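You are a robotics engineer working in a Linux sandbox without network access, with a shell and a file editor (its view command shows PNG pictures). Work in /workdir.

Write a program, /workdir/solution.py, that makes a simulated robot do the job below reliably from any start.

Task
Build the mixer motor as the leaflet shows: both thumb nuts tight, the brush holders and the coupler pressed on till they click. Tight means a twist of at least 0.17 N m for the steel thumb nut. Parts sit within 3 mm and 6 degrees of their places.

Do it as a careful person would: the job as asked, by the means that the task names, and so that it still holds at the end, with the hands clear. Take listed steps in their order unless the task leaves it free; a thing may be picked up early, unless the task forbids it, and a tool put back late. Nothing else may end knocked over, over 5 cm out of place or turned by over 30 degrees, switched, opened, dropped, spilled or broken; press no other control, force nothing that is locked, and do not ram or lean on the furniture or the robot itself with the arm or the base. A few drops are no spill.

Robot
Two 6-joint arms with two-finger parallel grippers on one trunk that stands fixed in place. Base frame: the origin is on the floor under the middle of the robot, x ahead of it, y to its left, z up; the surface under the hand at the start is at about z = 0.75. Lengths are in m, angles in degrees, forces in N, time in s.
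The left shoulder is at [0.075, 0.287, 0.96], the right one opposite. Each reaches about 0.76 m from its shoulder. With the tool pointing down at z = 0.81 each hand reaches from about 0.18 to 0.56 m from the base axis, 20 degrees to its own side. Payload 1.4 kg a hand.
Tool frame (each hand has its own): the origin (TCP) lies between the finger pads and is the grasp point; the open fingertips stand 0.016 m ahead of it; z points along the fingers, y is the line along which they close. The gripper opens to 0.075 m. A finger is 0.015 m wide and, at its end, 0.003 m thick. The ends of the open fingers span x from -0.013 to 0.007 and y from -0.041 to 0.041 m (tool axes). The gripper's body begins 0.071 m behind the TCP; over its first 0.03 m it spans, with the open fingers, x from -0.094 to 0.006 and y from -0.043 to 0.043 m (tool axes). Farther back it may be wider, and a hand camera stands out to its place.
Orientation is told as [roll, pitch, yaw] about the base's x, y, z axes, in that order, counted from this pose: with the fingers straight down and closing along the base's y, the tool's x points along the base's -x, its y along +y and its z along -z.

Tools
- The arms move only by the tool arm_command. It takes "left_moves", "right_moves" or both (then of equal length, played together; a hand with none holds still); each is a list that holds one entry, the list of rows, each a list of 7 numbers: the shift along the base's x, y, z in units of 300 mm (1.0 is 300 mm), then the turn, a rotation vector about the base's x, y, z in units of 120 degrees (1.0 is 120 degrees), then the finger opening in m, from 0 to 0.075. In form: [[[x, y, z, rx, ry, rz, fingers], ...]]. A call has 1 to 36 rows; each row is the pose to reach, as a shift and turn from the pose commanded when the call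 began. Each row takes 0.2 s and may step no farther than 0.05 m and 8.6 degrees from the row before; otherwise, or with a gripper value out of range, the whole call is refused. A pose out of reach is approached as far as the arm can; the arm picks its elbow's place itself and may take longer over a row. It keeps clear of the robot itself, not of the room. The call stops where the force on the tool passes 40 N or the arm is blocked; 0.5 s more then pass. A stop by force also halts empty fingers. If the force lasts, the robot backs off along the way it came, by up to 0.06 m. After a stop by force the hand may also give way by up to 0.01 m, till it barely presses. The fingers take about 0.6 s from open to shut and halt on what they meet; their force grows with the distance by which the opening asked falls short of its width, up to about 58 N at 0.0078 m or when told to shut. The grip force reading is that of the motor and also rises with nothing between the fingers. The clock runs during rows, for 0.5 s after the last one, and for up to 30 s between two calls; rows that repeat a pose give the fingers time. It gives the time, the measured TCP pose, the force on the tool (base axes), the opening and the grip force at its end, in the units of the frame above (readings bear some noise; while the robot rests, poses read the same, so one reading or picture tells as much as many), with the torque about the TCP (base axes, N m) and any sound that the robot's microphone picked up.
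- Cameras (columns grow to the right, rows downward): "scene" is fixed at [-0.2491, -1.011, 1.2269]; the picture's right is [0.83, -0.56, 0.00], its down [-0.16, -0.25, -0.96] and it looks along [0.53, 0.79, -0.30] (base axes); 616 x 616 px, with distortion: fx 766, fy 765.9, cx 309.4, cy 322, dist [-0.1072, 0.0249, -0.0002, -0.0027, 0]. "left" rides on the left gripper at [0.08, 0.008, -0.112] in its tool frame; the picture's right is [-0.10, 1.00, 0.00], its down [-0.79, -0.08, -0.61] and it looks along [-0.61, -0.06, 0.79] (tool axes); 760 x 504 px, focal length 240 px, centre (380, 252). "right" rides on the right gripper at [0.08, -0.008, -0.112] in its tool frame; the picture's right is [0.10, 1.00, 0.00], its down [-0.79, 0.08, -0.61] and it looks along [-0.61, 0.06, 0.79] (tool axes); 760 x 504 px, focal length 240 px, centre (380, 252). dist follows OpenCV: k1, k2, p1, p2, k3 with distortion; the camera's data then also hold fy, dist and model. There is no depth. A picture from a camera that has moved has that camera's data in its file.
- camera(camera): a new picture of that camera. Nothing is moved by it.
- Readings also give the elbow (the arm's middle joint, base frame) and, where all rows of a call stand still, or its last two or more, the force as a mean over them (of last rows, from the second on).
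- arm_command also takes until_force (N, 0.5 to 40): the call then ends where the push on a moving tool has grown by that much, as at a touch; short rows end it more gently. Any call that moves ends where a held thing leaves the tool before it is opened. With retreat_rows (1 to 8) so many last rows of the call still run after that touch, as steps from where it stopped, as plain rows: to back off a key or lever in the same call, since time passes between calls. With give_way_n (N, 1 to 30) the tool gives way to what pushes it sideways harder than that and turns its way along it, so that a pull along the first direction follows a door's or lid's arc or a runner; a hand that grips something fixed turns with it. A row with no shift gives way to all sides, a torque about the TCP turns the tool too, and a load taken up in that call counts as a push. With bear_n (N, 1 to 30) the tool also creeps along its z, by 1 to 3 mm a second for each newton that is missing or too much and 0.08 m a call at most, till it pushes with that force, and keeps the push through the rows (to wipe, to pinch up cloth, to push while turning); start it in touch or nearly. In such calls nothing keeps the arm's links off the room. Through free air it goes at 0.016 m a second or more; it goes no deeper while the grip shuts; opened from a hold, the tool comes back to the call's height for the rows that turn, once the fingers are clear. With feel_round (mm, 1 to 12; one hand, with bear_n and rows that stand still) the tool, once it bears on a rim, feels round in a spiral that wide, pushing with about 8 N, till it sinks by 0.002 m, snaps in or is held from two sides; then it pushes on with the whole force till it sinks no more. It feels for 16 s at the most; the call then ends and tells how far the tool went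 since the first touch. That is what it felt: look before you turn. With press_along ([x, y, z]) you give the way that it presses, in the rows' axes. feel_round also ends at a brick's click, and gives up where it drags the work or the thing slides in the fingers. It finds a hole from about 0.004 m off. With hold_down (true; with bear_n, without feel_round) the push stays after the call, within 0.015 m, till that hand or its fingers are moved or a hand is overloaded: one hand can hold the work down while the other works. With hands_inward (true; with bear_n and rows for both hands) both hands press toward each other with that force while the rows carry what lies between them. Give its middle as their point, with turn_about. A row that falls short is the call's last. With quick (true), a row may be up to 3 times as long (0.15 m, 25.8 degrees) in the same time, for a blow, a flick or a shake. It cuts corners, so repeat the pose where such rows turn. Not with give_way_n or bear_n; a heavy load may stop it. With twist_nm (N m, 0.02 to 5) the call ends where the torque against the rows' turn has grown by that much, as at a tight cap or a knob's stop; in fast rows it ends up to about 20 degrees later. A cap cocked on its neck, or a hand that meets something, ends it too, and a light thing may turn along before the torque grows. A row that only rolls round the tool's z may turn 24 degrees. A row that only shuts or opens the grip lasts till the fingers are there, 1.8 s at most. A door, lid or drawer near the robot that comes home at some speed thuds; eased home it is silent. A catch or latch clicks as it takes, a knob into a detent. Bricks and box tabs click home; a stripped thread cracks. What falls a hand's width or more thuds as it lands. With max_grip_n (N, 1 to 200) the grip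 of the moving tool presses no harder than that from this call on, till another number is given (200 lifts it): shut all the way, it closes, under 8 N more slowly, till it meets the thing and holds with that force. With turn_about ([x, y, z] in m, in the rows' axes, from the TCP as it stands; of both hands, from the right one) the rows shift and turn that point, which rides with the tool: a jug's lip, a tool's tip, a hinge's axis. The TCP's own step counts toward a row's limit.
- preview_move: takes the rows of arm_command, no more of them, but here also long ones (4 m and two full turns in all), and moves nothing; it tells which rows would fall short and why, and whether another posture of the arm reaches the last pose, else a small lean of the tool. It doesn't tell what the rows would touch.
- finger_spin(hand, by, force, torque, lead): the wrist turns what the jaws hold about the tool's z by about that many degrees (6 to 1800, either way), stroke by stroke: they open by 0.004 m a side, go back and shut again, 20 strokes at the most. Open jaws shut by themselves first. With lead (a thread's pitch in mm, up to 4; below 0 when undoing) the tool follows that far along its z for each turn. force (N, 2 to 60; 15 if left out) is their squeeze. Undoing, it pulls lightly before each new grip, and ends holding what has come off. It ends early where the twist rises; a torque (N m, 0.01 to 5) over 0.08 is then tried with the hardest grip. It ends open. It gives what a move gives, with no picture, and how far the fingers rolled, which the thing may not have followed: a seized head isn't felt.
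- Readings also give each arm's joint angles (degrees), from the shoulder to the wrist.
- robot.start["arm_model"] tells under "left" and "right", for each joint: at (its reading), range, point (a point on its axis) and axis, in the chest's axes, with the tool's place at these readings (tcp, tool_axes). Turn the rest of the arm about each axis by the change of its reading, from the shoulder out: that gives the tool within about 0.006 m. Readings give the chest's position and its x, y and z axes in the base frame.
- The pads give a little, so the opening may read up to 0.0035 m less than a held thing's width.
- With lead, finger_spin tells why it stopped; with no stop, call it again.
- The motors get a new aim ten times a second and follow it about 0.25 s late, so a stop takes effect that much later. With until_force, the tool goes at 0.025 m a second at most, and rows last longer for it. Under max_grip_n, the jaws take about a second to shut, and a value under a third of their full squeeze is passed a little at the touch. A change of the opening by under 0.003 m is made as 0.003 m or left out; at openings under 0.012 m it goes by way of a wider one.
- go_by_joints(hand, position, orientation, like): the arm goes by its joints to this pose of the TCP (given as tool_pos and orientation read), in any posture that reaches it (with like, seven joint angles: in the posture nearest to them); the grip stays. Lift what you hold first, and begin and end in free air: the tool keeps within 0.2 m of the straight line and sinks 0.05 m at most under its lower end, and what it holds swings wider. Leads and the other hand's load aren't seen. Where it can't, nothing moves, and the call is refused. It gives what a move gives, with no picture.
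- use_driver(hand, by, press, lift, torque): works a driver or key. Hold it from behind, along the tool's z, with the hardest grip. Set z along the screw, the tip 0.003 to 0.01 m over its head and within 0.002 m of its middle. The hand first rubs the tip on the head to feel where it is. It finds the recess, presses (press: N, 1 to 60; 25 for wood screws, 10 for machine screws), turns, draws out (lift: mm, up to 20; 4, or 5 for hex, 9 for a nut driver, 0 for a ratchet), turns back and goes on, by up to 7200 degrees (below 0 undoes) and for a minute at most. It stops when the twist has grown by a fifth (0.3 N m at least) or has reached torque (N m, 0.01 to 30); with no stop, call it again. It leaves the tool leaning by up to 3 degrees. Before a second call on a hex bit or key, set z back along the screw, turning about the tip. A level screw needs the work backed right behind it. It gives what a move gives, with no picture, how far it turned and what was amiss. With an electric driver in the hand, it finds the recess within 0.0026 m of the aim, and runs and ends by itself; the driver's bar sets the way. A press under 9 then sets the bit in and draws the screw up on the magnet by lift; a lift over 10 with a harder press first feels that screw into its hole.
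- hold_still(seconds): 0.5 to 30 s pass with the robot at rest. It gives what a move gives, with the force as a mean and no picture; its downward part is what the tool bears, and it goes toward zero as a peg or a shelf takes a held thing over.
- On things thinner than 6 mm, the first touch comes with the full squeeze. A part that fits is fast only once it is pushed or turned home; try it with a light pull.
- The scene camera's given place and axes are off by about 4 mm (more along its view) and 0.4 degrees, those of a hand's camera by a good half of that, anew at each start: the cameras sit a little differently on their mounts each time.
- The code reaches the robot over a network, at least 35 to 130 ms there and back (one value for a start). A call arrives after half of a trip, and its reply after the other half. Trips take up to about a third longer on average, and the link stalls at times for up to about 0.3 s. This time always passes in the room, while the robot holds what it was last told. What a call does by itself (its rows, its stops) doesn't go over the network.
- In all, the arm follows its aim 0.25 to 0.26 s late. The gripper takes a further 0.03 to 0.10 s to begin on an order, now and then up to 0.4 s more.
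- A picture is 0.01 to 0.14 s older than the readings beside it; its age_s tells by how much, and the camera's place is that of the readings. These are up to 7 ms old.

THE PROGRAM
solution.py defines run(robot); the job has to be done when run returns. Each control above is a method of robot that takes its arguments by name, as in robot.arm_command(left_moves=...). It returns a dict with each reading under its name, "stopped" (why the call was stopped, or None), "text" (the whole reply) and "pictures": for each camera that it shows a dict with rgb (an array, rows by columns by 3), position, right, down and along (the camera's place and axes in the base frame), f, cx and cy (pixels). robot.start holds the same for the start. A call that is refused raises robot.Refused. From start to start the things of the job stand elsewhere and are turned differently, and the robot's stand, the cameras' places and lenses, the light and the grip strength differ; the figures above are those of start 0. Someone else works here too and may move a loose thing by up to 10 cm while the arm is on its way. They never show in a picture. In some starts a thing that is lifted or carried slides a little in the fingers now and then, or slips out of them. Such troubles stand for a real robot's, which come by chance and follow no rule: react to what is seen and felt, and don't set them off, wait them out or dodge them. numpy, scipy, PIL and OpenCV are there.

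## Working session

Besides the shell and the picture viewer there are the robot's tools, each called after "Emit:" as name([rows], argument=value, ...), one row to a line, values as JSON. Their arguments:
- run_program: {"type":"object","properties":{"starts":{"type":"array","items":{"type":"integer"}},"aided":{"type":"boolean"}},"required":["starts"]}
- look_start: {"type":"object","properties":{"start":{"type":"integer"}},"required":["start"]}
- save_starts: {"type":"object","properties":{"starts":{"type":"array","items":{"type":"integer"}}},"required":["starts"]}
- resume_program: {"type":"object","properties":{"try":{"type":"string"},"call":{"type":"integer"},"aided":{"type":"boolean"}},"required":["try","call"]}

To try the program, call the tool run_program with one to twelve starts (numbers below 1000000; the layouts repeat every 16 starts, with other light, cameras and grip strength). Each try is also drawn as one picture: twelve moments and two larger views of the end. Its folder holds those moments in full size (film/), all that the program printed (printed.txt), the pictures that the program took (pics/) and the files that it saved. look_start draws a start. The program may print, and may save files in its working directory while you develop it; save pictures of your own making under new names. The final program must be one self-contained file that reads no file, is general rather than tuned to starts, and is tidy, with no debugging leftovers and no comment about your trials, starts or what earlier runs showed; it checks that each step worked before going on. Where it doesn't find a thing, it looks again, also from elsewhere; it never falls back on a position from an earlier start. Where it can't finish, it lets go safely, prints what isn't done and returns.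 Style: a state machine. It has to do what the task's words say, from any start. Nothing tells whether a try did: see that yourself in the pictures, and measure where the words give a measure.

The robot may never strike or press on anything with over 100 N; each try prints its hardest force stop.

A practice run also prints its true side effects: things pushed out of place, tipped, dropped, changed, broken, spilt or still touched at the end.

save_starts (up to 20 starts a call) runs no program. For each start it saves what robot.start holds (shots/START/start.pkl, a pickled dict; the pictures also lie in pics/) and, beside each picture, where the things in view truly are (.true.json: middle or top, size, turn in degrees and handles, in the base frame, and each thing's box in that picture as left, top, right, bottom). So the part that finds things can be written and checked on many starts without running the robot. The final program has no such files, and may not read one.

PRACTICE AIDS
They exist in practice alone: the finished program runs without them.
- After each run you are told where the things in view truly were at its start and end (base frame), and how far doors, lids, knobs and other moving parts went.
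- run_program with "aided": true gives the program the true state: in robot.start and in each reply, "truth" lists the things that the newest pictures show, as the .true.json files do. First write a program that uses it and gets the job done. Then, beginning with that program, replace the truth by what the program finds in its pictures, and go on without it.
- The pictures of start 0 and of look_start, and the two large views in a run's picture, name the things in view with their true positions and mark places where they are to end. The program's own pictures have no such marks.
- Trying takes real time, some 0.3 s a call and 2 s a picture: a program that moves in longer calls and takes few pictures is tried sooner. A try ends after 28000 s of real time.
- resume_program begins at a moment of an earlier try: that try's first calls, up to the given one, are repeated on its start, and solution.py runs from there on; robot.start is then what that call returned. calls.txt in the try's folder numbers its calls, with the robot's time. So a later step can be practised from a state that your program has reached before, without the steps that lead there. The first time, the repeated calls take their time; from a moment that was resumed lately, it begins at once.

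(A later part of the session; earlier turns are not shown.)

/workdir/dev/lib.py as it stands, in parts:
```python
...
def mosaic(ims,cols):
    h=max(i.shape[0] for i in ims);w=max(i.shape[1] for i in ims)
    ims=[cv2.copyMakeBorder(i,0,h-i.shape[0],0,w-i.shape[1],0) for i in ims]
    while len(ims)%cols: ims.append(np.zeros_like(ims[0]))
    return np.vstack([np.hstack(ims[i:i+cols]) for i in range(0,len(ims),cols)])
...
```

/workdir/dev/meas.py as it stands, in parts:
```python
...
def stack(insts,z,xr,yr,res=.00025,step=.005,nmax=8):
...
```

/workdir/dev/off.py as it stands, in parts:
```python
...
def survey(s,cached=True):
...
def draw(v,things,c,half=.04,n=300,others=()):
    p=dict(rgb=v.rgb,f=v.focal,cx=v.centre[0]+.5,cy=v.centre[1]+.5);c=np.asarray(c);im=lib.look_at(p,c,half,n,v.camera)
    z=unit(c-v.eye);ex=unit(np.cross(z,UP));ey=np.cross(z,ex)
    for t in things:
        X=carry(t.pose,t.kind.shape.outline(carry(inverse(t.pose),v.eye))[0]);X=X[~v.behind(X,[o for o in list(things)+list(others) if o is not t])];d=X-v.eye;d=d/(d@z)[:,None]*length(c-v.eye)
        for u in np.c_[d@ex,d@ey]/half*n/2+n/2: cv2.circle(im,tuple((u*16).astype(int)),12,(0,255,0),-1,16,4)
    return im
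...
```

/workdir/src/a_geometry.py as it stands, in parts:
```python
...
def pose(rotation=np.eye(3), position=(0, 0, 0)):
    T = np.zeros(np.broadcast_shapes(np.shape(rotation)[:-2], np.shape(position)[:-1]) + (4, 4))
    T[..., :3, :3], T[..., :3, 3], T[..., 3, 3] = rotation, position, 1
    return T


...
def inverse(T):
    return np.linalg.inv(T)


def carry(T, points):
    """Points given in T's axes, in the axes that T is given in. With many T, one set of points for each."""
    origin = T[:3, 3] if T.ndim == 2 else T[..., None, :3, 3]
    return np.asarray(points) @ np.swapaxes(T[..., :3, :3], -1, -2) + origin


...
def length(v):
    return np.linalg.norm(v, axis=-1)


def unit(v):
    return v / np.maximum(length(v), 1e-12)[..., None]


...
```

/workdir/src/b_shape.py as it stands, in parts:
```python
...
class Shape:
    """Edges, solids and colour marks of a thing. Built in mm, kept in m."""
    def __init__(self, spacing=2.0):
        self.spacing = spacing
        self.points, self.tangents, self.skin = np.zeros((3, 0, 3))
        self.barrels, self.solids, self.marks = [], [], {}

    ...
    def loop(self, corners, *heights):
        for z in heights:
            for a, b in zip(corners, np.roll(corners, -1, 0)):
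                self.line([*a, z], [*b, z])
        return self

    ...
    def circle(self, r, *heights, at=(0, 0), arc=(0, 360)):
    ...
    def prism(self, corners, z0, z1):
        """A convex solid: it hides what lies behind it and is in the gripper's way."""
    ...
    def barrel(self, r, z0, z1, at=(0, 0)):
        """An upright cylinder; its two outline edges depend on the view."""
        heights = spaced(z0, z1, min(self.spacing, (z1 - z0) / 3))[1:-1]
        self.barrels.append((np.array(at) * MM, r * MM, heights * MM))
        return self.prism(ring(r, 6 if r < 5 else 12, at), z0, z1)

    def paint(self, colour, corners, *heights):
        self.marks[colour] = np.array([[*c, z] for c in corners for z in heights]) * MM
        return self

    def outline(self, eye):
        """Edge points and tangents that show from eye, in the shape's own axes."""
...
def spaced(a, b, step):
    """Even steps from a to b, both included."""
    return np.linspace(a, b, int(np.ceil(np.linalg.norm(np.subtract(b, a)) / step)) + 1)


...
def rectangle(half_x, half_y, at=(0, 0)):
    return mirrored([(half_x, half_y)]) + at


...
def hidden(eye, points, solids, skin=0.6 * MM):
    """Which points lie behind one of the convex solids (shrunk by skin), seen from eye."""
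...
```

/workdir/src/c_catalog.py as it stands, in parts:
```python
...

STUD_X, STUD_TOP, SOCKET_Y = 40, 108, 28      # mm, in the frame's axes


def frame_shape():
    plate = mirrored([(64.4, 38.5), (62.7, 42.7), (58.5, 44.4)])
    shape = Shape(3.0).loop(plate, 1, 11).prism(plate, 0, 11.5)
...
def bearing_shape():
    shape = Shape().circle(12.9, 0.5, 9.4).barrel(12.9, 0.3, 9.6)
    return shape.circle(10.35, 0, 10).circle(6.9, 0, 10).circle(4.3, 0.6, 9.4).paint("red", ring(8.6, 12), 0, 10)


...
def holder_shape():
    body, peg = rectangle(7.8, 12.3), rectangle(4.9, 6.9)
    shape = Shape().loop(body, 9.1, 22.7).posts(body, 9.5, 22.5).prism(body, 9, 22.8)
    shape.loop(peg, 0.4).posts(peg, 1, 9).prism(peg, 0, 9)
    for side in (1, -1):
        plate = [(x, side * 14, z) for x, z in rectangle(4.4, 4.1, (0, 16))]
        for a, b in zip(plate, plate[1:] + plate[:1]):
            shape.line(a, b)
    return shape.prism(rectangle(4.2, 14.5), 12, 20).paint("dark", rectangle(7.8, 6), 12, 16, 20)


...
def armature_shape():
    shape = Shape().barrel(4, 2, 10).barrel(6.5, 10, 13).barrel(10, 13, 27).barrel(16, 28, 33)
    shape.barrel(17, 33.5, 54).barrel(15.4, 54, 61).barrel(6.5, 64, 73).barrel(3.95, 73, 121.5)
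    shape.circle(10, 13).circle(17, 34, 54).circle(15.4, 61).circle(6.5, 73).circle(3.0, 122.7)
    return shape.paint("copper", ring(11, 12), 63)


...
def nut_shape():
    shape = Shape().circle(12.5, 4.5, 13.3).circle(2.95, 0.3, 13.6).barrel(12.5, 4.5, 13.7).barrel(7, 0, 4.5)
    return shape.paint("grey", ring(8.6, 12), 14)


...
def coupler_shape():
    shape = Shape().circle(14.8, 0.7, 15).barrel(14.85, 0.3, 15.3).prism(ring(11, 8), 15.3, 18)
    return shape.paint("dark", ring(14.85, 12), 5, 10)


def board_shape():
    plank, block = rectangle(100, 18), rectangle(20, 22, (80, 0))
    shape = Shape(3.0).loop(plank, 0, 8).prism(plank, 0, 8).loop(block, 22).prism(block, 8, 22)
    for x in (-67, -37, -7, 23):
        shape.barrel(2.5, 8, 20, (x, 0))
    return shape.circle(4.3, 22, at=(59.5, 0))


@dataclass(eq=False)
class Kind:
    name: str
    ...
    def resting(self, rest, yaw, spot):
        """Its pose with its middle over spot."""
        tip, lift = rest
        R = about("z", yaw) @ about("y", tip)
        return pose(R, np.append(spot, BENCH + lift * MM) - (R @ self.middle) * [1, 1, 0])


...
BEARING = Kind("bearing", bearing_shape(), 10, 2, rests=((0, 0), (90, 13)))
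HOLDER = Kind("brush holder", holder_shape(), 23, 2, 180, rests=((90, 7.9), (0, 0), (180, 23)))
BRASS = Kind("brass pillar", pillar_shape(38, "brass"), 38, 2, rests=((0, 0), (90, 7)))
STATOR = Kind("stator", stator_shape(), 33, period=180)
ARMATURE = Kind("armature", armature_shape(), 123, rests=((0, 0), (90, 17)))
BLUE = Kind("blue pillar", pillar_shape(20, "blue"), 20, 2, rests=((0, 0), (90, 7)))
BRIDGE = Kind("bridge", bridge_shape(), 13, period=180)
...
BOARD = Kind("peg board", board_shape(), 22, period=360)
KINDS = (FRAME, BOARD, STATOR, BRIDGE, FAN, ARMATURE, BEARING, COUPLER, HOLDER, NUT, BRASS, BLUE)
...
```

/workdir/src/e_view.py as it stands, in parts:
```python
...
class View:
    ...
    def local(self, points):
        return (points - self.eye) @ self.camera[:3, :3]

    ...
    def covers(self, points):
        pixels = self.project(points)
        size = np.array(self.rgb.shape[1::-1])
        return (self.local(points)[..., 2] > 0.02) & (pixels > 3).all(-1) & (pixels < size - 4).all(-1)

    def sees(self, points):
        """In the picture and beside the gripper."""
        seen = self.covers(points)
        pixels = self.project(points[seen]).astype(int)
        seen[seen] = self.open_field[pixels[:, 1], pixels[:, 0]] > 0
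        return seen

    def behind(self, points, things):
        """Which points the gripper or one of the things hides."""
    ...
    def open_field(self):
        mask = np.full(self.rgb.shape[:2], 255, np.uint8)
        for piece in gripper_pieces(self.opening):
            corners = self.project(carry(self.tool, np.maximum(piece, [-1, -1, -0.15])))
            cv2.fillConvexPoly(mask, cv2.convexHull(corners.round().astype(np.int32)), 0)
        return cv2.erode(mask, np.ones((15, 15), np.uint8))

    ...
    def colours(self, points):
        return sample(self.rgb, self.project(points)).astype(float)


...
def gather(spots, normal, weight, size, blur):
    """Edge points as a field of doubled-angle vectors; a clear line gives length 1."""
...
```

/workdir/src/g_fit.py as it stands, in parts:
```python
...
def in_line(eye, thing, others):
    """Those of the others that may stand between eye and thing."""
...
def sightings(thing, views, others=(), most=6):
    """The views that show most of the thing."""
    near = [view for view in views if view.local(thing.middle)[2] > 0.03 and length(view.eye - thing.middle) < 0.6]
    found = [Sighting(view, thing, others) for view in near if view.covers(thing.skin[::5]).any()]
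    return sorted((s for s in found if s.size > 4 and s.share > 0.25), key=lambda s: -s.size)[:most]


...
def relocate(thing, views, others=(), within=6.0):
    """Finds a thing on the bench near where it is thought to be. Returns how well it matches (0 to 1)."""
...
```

View /tmp/v.png

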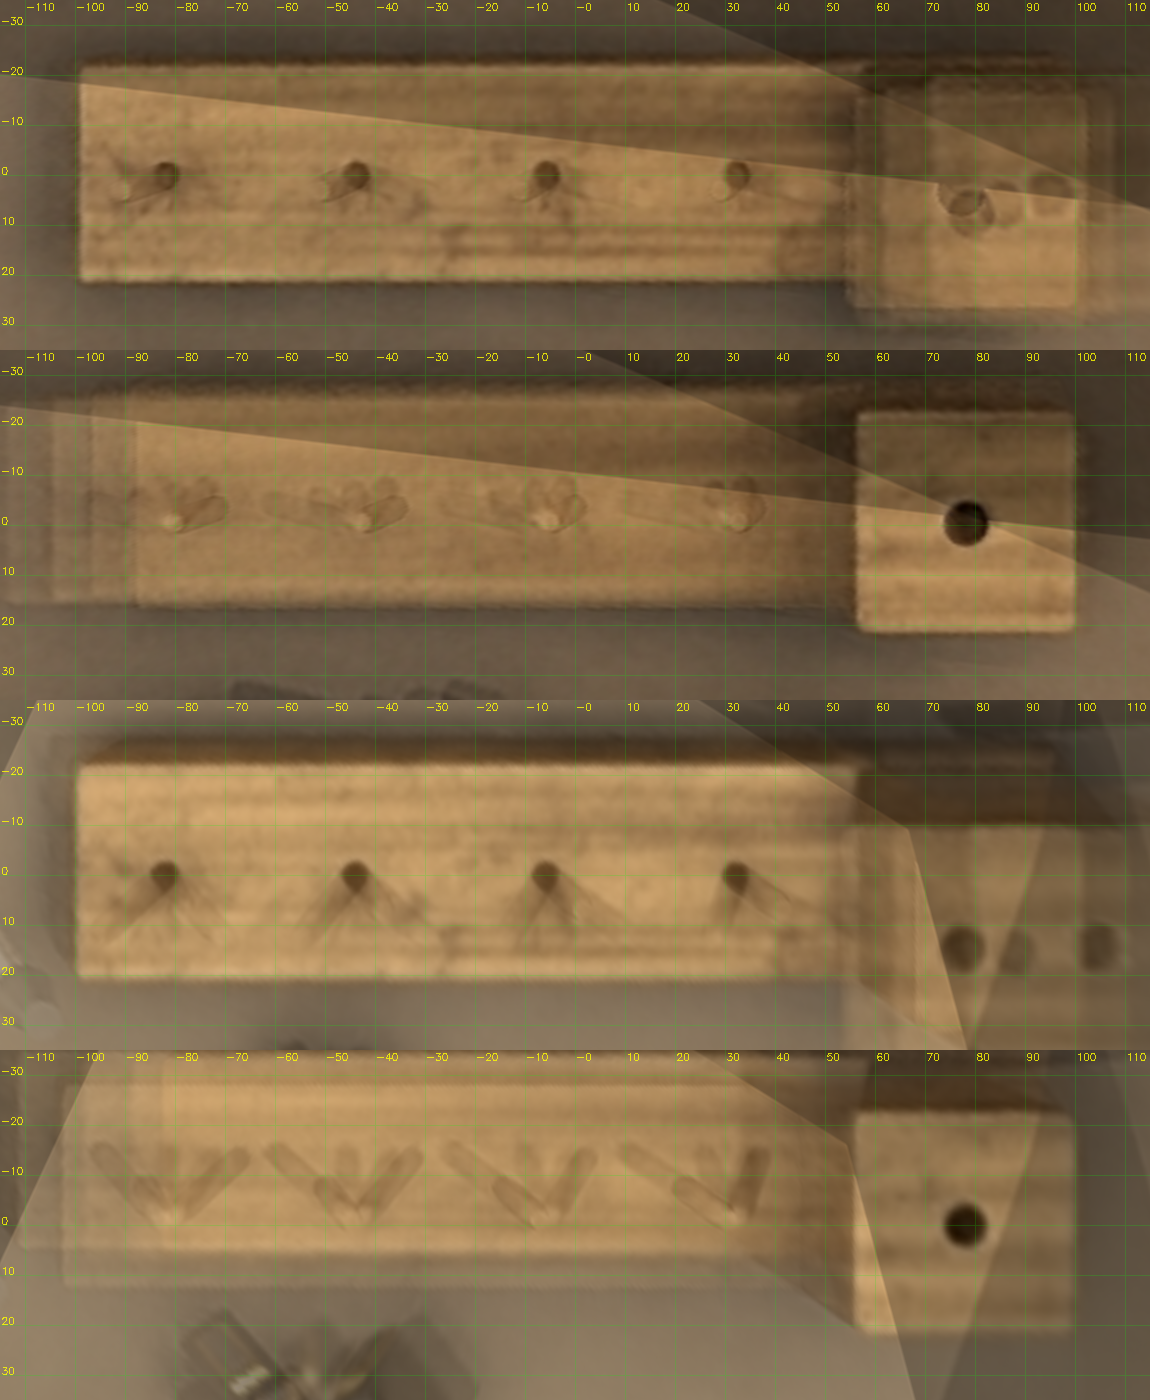

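```bash
cd /workdir; python3 - <<'EOF'
s=open('src/c_catalog.py').read()
old=s[s.index('def board_shape'):s.index('@dataclass(eq=False)\nclass Kind')]
new='''def board_shape():
    plank, block = rectangle(99.7, 21.7), rectangle(21.7, 21.7, (78, 0))
    shape = Shape(3.0).loop(plank, 0.3, 7.8).prism(plank, 0, 8).loop(block, 21.8).prism(block, 8, 22)
    for x in PEGS:
        shape.barrel(2.7, 8, 22, (x, 0))
    return shape.circle(4.4, 22, at=(BOARD_HOLE, 0))


'''
s=s.replace(old,new)
s=s.replace('''STUD_X, STUD_TOP, SOCKET_Y = 40, 108, 28      # mm, in the frame's axes
''','''STUD_X, STUD_TOP, SOCKET_Y = 40, 108, 28      # mm, in the frame's axes
PEGS, BOARD_HOLE = (-82, -44, -6, 32), 78     # mm along the peg board
RED, GOLD, NAVY, COPPER = (180, 93, 78), (102, 73, 34), (56, 59, 80), (168, 95, 55)
STEEL, SLATE, BLACK = (175, 171, 162), (72, 66, 61), (52, 42, 32)
''')
s=s.replace('paint("red"','paint(RED').replace('"brass"), 38','GOLD), 38').replace('"blue"), 20','NAVY), 20').replace('paint("copper"','paint(COPPER').replace('paint("grey"','paint(STEEL').replace('paint("dark", rectangle','paint(SLATE, rectangle').replace('paint("dark", ring','paint(BLACK, ring')
open('src/c_catalog.py','w').write(s)
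s=open('src/b_shape.py').read()
s=s.replace("self.barrels, self.solids, self.marks = [], [], {}","self.barrels, self.solids, self.colour, self.marks = [], [], None, None")
s=s.replace("self.marks[colour] = np.array([[*c, z] for c in corners for z in heights]) * MM","self.colour, self.marks = np.array(colour), np.array([[*c, z] for c in corners for z in heights]) * MM")
open('src/b_shape.py','w').write(s)
EOF
cat > src/h_find.py <<'EOF'


# ---------------------------------------------------------------- finding things on the bench

WORK_AREA = np.array([[0.15, -0.58], [0.74, 0.58]])
FOUND = 0.27        # a thing counts as seen from this rating on


class Relief:
    """The edges of several views, laid onto level planes over an area of the bench."""

    CELL = 2 * MM
    RIM = 56        # cells added all round, so that a thing may reach beyond the area

    def __init__(self, views, area):
        self.corner = area[0] - self.RIM * self.CELL
        self.inner = np.ceil((area[1] - area[0]) / self.CELL).astype(int)
        self.size = self.inner + 2 * self.RIM
        cells = np.stack(np.meshgrid(*map(np.arange, self.size)), -1)[::4, ::4]
        ground = np.dstack([self.corner + cells * self.CELL, np.full(cells.shape[:2], BENCH + 0.012)])
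        cover = sum(view.sees(ground) * self.trust(view, ground) for view in views) + 0.15
        self.cover = cv2.resize(cv2.blur(cover, (3, 3)).astype(np.float32), tuple(self.size))[..., None]
        self.edges, self.levels = [np.concatenate(part) for part in zip(*map(self.edges_of, views))], {}

    @staticmethod
    def trust(view, points):
        """Rises to 1 with the number of pixels on a square millimetre."""
        depth = np.maximum(view.local(points)[..., 2], 0.02)
        return np.minimum((view.focal * 1.2 * MM) ** 2 * (view.eye[2] - BENCH) / depth ** 3, 1)

    def edges_of(self, view):
        """Each edge point's place on the bench, its shift for a metre of height, its normal and its weight."""
        pixels, normal, weight = view.edgels
        rays, beside = view.rays(pixels), view.rays(pixels + np.c_[-np.sin(normal), np.cos(normal)])
        keep = (rays[:, 2] < -0.25) & (view.open_field[pixels[:, 1].astype(int), pixels[:, 0].astype(int)] > 0)
        slant, next_slant = (r[keep, :2] / r[keep, 2:] for r in (rays, beside))
        height = view.eye[2] - BENCH
        spots, run = view.eye[:2] - slant * height, (next_slant - slant) * height
        weight = weight[keep] * length(run) / self.CELL * self.trust(view, np.c_[spots, np.full(len(spots), BENCH)])
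        keep = length(spots - view.eye[:2]) < 0.45
        return spots[keep], slant[keep], np.arctan2(run[keep, 1], run[keep, 0]), weight[keep]

    def level(self, k):
        if k not in self.levels:
            spots, slant, direction, weight = self.edges
            cells = (spots + slant * k * self.CELL - self.corner) / self.CELL
            field = gather(cells, direction, weight, tuple(self.size[::-1]), 0.55) / self.cover
            self.levels[k] = cv2.split(field)
        return self.levels[k]

    def sweep(self, kind, T):
        """For each cell, how well the level edges of a thing lying like T over that cell fit."""
        points, tangents = kind.shape.outline(carry(inverse(T), [0.002, 0.001, BENCH + 2]))
        points, tangents = carry(T, points) - BENCH * UP, tangents @ T[:3, :3].T
        flat = np.flatnonzero((np.abs(tangents[:, 2]) < 0.5) & (points[:, 2] > 2 * MM))
        flat = flat[np.linspace(0, len(flat) - 1, min(len(flat), 56)).astype(int)]
        total = np.zeros(self.inner[::-1], np.float32)
        for (i, j, k), (x, y) in zip(np.round(points[flat] / self.CELL).astype(int), unit(tangents[flat, :2])):
            for field, share in zip(self.level(k), (x * x - y * y, 2 * x * y)):
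                cv2.scaleAdd(field[self.RIM + j:, self.RIM + i:][:self.inner[1], :self.inner[0]], share, total, total)
        return total / len(flat)

    def candidates(self, kind, rest, count):
        """The poses in which the kind, resting so, fits best."""
        period = (kind.period if rest[0] != 90 else 180 if kind is BEARING else 360)
        yaws = spaced(0, period, min(np.degrees(3 * MM / kind.extent), 15))[:-1] if period else [0]
        best, best_yaw = np.full(self.inner[::-1], -1, np.float32), np.zeros(self.inner[::-1], np.float32)
        for yaw in yaws:
            total = self.sweep(kind, kind.resting(rest, yaw, (0, 0)))
            best_yaw[total > best] = yaw
            np.maximum(best, total, best)
        rows, columns = np.nonzero((best >= cv2.dilate(best, np.ones((9, 9), np.uint8))) & (best > 0.04))
        order = np.argsort(-best[rows, columns])[:count]
        return [kind.resting(rest, best_yaw[j, i], self.corner + (np.array([i, j]) + self.RIM) * self.CELL)
                for j, i in zip(rows[order], columns[order])]


def colour_fit(thing, views, others=()):
    """How like the thing's own colour its marked places look (0 to 1)."""
    shape, fits = thing.kind.shape, []
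    if shape.marks is None:
        return 1.0
    marks = carry(thing.pose, shape.marks)
    for view in views:
        shown = (view.covers(marks) & ~hidden(carry(inverse(thing.pose), view.eye), shape.marks, shape.solids, MM)
                 & ~view.behind(marks, in_line(view.eye, thing, others)))
        if shown.any():
            red, green, blue = np.log((np.median(view.colours(marks[shown]), 0) + 5) / (shape.colour + 5))
            fits.append(np.exp(-0.5 * ((green / 0.6) ** 2 + ((red - green) / 0.22) ** 2 + ((green - blue) / 0.27) ** 2)))
    return np.mean(fits) if fits else 0.5


def rate(thing, views, others=(), within=3.0):
    """Settles the thing where it fits best nearby and rates it by edges and colour."""
    match = relocate(thing, views, others, within)
    if match < FOUND:
        return match / 2
    return match * (0.4 + 0.6 * colour_fit(thing, [s.view for s in sightings(thing, views, others)], others))


def overlap(a, b):
    """Whether one of two things reaches well into the other."""
    if BOARD in (a.kind, b.kind) and abs(a.pose[2, 3] - b.pose[2, 3]) > 4 * MM:
        return False
    if length(a.middle - b.middle) > a.kind.extent + b.kind.extent:
        return False
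    return any(depth_in(carry(inverse(p.pose), np.vstack([q.skin, q.middle])), p.kind.shape.solids).max() > 2 * MM
               for p, q in ((a, b), (b, a)))


def depth_in(points, solids):
    """How deep each point lies in the solids; outside them, about minus its distance."""
    return np.max([-(points @ planes[:, :3].T + planes[:, 3]).max(-1) for planes in solids], 0)


def perches(kind, known):
    """The poses that the peg board offers to this kind."""
    places = {BRASS: PEGS, BLUE: PEGS, ARMATURE: [BOARD_HOLE]}.get(kind, [])
    return [board.pose @ pose(position=[x * MM, 0, 8 * MM]) for board in known if board.kind is BOARD for x in places]


def search(wanted, views, known, area=WORK_AREA, any_rest=False):
    """Looks for things of the wanted kinds beside the known ones, the large ones first."""
    relief, found = Relief(views, area), []
    for group in (KINDS[:6], KINDS[6:]):
        rated = []
        for kind in (kind for kind in group if kind in wanted):
            rests = kind.rests if any_rest else kind.rests[:1]
            poses = [T for rest in rests for T in relief.candidates(kind, rest, 3 * kind.count + 2 * len(wanted) // 3)]
            for thing in (Thing(kind, T) for T in poses + perches(kind, known + found)):
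                if not any(overlap(thing, other) for other in known + found):
                    rated.append((rate(thing, views, known + found), thing))
        for rating, thing in sorted(rated, key=lambda pair: -pair[0]):
            room = sum(other.kind is thing.kind for other in found) < wanted.count(thing.kind)
            if rating > FOUND and room and not any(overlap(thing, other) for other in known + found):
                thing.rating = rating
                found.append(thing)
        search.rated = getattr(search, "rated", []) + rated
    return found
EOF
cd dev; cat > t5.py <<'EOF'
from off import *
for s in map(int,sys.argv[1:]):
    L,V,cal,spots,TT=survey(s);t0=time.time();search.rated=[]
    F=search([k for k in KINDS for i in range(k.count)],V,[]);print('start',s,round(time.time()-t0,1),'s',len(F))
    for f in F:
        c=[t for t in TT if t.kind is f.kind]
        if not c: print('  ',f.kind.name,f.middle,round(f.rating,2));continue
        t=min(c,key=lambda t:length(t.middle-f.middle));fa=max([r for r,u in search.rated if u.kind is f.kind and min(length(t.middle-u.middle) for t in c)>.006]+[0])
        print('  %-13s'%f.kind.name,(f.middle-t.middle)*1e3,np.degrees(gap(t.pose,f.pose)[3:]).round(0) if f.turns else '',round(f.rating,2),'false',round(fa,2))
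EOF
(python3 t5.py 1 4 7 12 > /tmp/a.txt 2>&1 &) ; python3 t5.py 13 14 15; sleep 25; cat /tmp/a.txt
```

```text
start 13 8.0 s 17
  fan           [ 0.02 -0.25  0.06] [  0.  -0. 177.] 0.67 false 0.06
   peg board [ 0.44 -0.13  0.76] 0.66
  bridge        [-0.35  0.14  0.25] [ -0.   0. 180.] 0.62 false 0.09
  frame         [0.42 0.17 0.17] [  -0.   -0. -180.] 0.56 false 0.06
  stator        [-0.75 -0.04 -0.48] [ -0.   0. 180.] 0.46 false 0.07
  armature      [-0.21 -0.4   0.26]  0.41 false 0.08
  brass pillar  [-0.63 -0.88 -0.41]  0.74 false 0.1
  blue pillar   [-0.73 -0.25 -0.24]  0.68 false 0.07
  bearing       [-0.69  0.12 -0.31]  0.68 false 0.08
  blue pillar   [ 0.28  0.17 -0.19]  0.67 false 0.07
  brass pillar  [-0.67 -0.68 -0.33]  0.66 false 0.1
  bearing       [-0.28 -0.19 -0.45]  0.64 false 0.08
  thumb nut     [ 0.04 -0.31 -0.3 ]  0.61 false 0.24
  brush holder  [-0.14 -0.8  -0.44] [174.  46.   0.] 0.54 false 0.09
  thumb nut     [-0.5  -0.33 -0.15]  0.51 false 0.24
  coupler       [ 0.12  0.02 -0.25]  0.49 false 0.1
  brush holder  [-0.36 -0.36 -0.39] [ -30. -178.    0.] 0.46 false 0.09
start 14 7.8 s 17
  peg board     [ 0.57 -0.67 -0.5 ] [-0. -0. -0.] 0.72 false 0.42
  fan           [ 1.2  -0.53 -0.2 ] [ 0. -0. 26.] 0.66 false 0.07
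  bridge        [ 1.49 -0.59  0.45] [ 0. -0.  0.] 0.65 false 0.12
  frame         [ 0.7  -0.43  0.65] [-0. -0.  0.] 0.57 false 0.05
  stator        [ 0.98 -0.32 -0.36] [   0.    0. -180.] 0.52 false 0.08
  armature      [ 0.16 -0.73  0.19]  0.32 false 0.07
  bearing       [ 0.48 -0.14 -0.36]  0.77 false 0.1
  brass pillar  [ 0.48  0.27 -0.39]  0.67 false 0.09
  blue pillar   [ 0.28 -0.34 -0.26]  0.67 false 0.17
  brass pillar  [ 0.33 -1.07 -0.31]  0.66 false 0.09
  bearing       [ 0.81 -0.29 -0.19]  0.66 false 0.1
  blue pillar   [ 0.67 -0.53 -0.34]  0.65 false 0.17
  thumb nut     [-0.44 -0.44 -0.34]  0.57 false 0.24
  thumb nut     [ 0.3  -0.19 -0.37]  0.52 false 0.24
  brush holder  [ 0.88 -0.52 -0.36] [109. 143.   0.] 0.48 false 0.1
  brush holder  [ 1.01 -0.79 -0.43] [-95. 153.  -0.] 0.4 false 0.1
  coupler       [ 1.98 -0.23  0.09]  0.39 false 0.09
start 15 7.3 s 17
   peg board [ 0.49 -0.13  0.76] 0.69
  fan           [-0.16  0.04 -0.05] [  0.  -0. -86.] 0.57 false 0.05
  frame         [-0.69 -0.26  0.42] [  0.  -0. 180.] 0.55 false 0.07
  bridge        [-0.88  0.52  0.43] [ 0. -0. -0.] 0.54 false 0.11
  stator        [-0.65  0.04 -0.74] [-0.  0.  0.] 0.41 false 0.06
  armature      [-0.16 -0.06  0.12]  0.37 false 0.06
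  blue pillar   [-0.15 -0.55 -0.38]  0.7 false 0.19
  brass pillar  [-0.34  0.5  -0.16]  0.65 false 0.09
  blue pillar   [-0.74 -0.08 -0.24]  0.64 false 0.19
  thumb nut     [-0.89  0.34 -0.41]  0.58 false 0.23
  brass pillar  [-0.4  -0.32 -0.12]  0.58 false 0.09
  bearing       [-0.78 -0.4  -0.37]  0.57 false 0.08
  thumb nut     [-0.22  0.31 -0.26]  0.56 false 0.23
  bearing       [-0.59  0.24 -0.44]  0.54 false 0.08
  brush holder  [-0.23 -0.03 -0.49] [ 109. -143.    0.] 0.4 false 0.1
  coupler       [-0.24  0.28 -0.07]  0.36 false 0.1
  brush holder  [-0.64 -0.45 -0.65] [-149.  100.    0.] 0.35 false 0.1
start 1 7.9 s 17
  peg board     [-0.15  0.16 -0.89] [-0.  0. -0.] 0.68 false 0.43
  bridge        [0.37 0.49 0.98] [ 0. -0. -0.] 0.66 false 0.11
  fan           [0.91 0.02 0.03] [-0. -0. 93.] 0.6 false 0.08
  frame         [ 0.11 -0.07  0.87] [ 0. -0. -0.] 0.58 false 0.07
  stator        [-0.34  0.45 -0.32] [   0.    0. -180.] 0.51 false 0.07
  armature      [-0.05  0.04  0.02]  0.38 false 0.06
  bearing       [-0.03  0.54 -0.02]  0.69 false 0.08
  bearing       [0.08 0.25 0.2 ]  0.69 false 0.08
  brass pillar  [ 0.    0.34 -0.3 ]  0.68 false 0.09
  blue pillar   [-0.06  0.38 -0.02]  0.66 false 0.14
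  brass pillar  [ 0.08 -0.23 -0.34]  0.66 false 0.09
  thumb nut     [-0.28  0.59 -0.31]  0.61 false 0.24
  blue pillar   [-0.03  0.61 -0.39]  0.58 false 0.14
  thumb nut     [ 0.29  0.81 -0.33]  0.53 false 0.24
  brush holder  [ 0.28  0.22 -0.45] [ 96. 152.  -0.] 0.43 false 0.09
  brush holder  [-0.76  0.2  -0.44] [-134.  120.    0.] 0.38 false 0.09
  coupler       [0.87 0.03 0.15]  0.34 false 0.1
start 4 8.1 s 16
   peg board [ 0.5  -0.3   0.76] 0.74
  bridge        [-0.31  0.71  0.97] [ -0.  -0. 180.] 0.62 false 0.12
  fan           [-0.14  0.09  0.03] [   0.    0. -154.] 0.62 false 0.09
  stator        [-0.91 -0.29 -0.44] [0. 0. 0.] 0.58 false 0.07
  frame         [ 0.04 -0.24  0.79] [ 0. -0.  1.] 0.55 false 0.08
  armature      [-0.26 -1.44  0.52]  0.42 false 0.08
  brass pillar  [ 0.36 -0.62 -0.08]  0.73 false 0.1
  bearing       [-0.1  -0.08  0.05]  0.73 false 0.12
  blue pillar   [-0.12 -0.33 -0.06]  0.71 false 0.14
  bearing       [ 0.03 -0.45  0.02]  0.66 false 0.12
  blue pillar   [ 0.12 -0.84  0.01]  0.64 false 0.14
  thumb nut     [-0.24 -0.28  0.05]  0.6 false 0.23
  thumb nut     [-0.24 -1.09 -0.1 ]  0.56 false 0.23
  brush holder  [-0.1   0.33 -0.2 ] [-49. 173.   0.] 0.47 false 0.12
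  brush holder  [-0.68 -0.07 -0.34] [-162.  -79.   -0.] 0.41 false 0.12
  coupler       [ 0.57 -0.14  0.33]  0.39 false 0.11
start 7 7.9 s 17
  peg board     [-0.16 -0.83 -0.67] [-0.  0. -0.] 0.74 false 0.45
  bridge        [-0.   -0.48  0.06] [-0.  0.  1.] 0.62 false 0.11
  frame         [-0.23  0.14  0.48] [-0. -0. -0.] 0.59 false 0.07
  fan           [-0.13 -0.29 -0.17] [ 0.  0. 90.] 0.52 false 0.08
  stator        [ 0.42 -0.07 -0.82] [   0.    0. -180.] 0.51 false 0.07
  armature      [-0.1  -0.68  0.25]  0.32 false 0.07
  blue pillar   [ 0.17 -0.43 -0.26]  0.75 false 0.17
  brass pillar  [ 0.31 -0.45 -0.36]  0.68 false 0.12
  blue pillar   [ 0.14 -0.9  -0.17]  0.65 false 0.17
  bearing       [-0.33 -0.1  -0.7 ]  0.51 false 0.09
  thumb nut     [ 0.18  0.06 -0.25]  0.47 false 0.18
  thumb nut     [-0.46 -0.1  -0.29]  0.47 false 0.18
  brass pillar  [-0.22 -0.03 -0.6 ]  0.44 false 0.12
  brush holder  [-0.06 -0.83 -0.33] [-66. 167.  -0.] 0.44 false 0.28
  bearing       [ 0.21  0.48 -0.4 ]  0.43 false 0.09
  coupler       [ 0.01 -0.17 -0.2 ]  0.4 false 0.1
  brush holder  [ 0.21 -0.75 -0.6 ] [174.  48.  -0.] 0.4 false 0.28
start 12 7.3 s 16
  peg board     [-0.48 -0.28 -0.4 ] [-0.  0. -0.] 0.62 false 0.41
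  fan           [ 0.98  0.7  -0.01] [ 0. -0. -4.] 0.58 false 0.07
  bridge        [0.41 0.97 0.71] [ -0.  -0. 179.] 0.54 false 0.11
  frame         [ 0.35 -0.04  0.68] [   0.    0. -180.] 0.49 false 0.07
  stator        [ 0.58  0.17 -0.43] [-0.  0. -0.] 0.48 false 0.06
  armature      [-0.42 -0.58  0.49]  0.38 false 0.05
  bearing       [ 0.74  0.99 -0.07]  0.7 false 0.11
  bearing       [-0.37  0.14 -0.04]  0.66 false 0.11
  blue pillar   [-0.77 -0.26 -0.06]  0.63 false 0.15
  thumb nut     [0.18 0.46 0.01]  0.6 false 0.21
  blue pillar   [-1.03 -1.01 -0.13]  0.58 false 0.15
  thumb nut     [ 0.34  0.16 -0.06]  0.57 false 0.21
  brass pillar  [0.25 0.59 0.01]  0.55 false 0.08
  coupler       [-0.4   0.71  0.19]  0.47 false 0.12
  brush holder  [-0.88 -0.13 -0.31] [ -2. 180.   0.] 0.43 false 0.08
  brush holder  [-0.83 -1.15 -0.38] [172. -54.  -0.] 0.41 false 0.08
```

```bash
cd /workdir/dev; cat > t4.py <<'EOF'
from off import *
ims=[]
for s in (4,12):
    L,V,cal,spots,TT=survey(s);B=search([BOARD],V,[])[0]
    for t in TT:
        if t.kind is BRASS and t.pose[2,3]>.755:
            print(carry(inverse(B.pose),t.pose[:3,3])*1e3)
            for sg in sightings(t,V)[:4]: ims.append(draw(sg.view,[t,B],t.middle,.05,300))
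cv2.imwrite('/tmp/v.png',lib.mosaic(ims,4))
EOF
python3 t4.py
```

```text
[-50.04  19.86   8.28]
[-88.94 -17.38   8.47]
```

View /tmp/v.png

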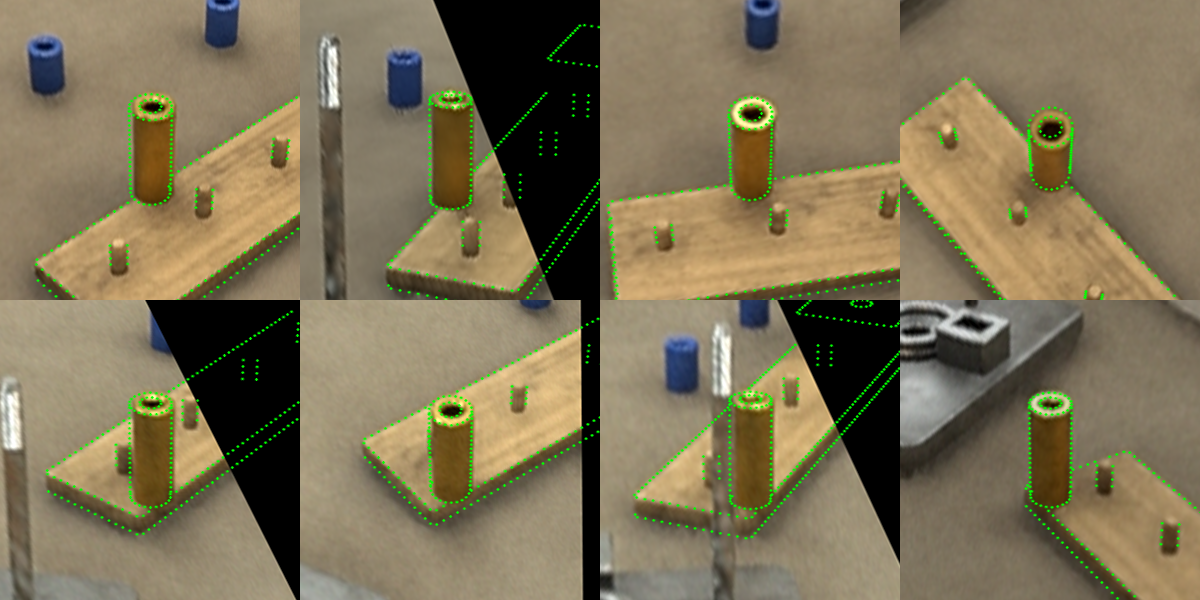

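```bash
cd /workdir/dev; cat > t4.py <<'EOF'
from off import *
ims=[]
for s in (1,4,7,12,14,15):
    L,V,cal,spots,TT=survey(s);X,n=spots;res=.0015
    S=[];W=[]
    xs=np.arange(.15,.85,res);ys=np.arange(-.6,.6,res);G=np.dstack([*np.meshgrid(xs,ys),np.full((len(ys),len(xs)),BENCH)])
    acc=np.zeros(G.shape);w=np.zeros(G.shape[:2])+1e-9
    for v in V:
        k=v.sees(G)*Relief.trust(v,G)**3;acc+=v.colours(G)*k[...,None];w+=k
    im=(acc/w[...,None]).astype(np.uint8)[...,::-1].copy()
    for p,m in zip(X,n):
        h=p[2]-BENCH
        if h>.012: cv2.circle(im,(int((p[0]-.15)/res),int((p[1]+.6)/res)),2 if m>2 else 1,(0,255,0) if h<.05 else (255,255,0) if h<.1 else (255,0,0) if h<.2 else (255,0,255),-1)
    ims.append(im[::-1])
cv2.imwrite('/tmp/v.png',lib.mosaic(ims,3))
EOF
python3 t4.py
```

```text
(no output)
```

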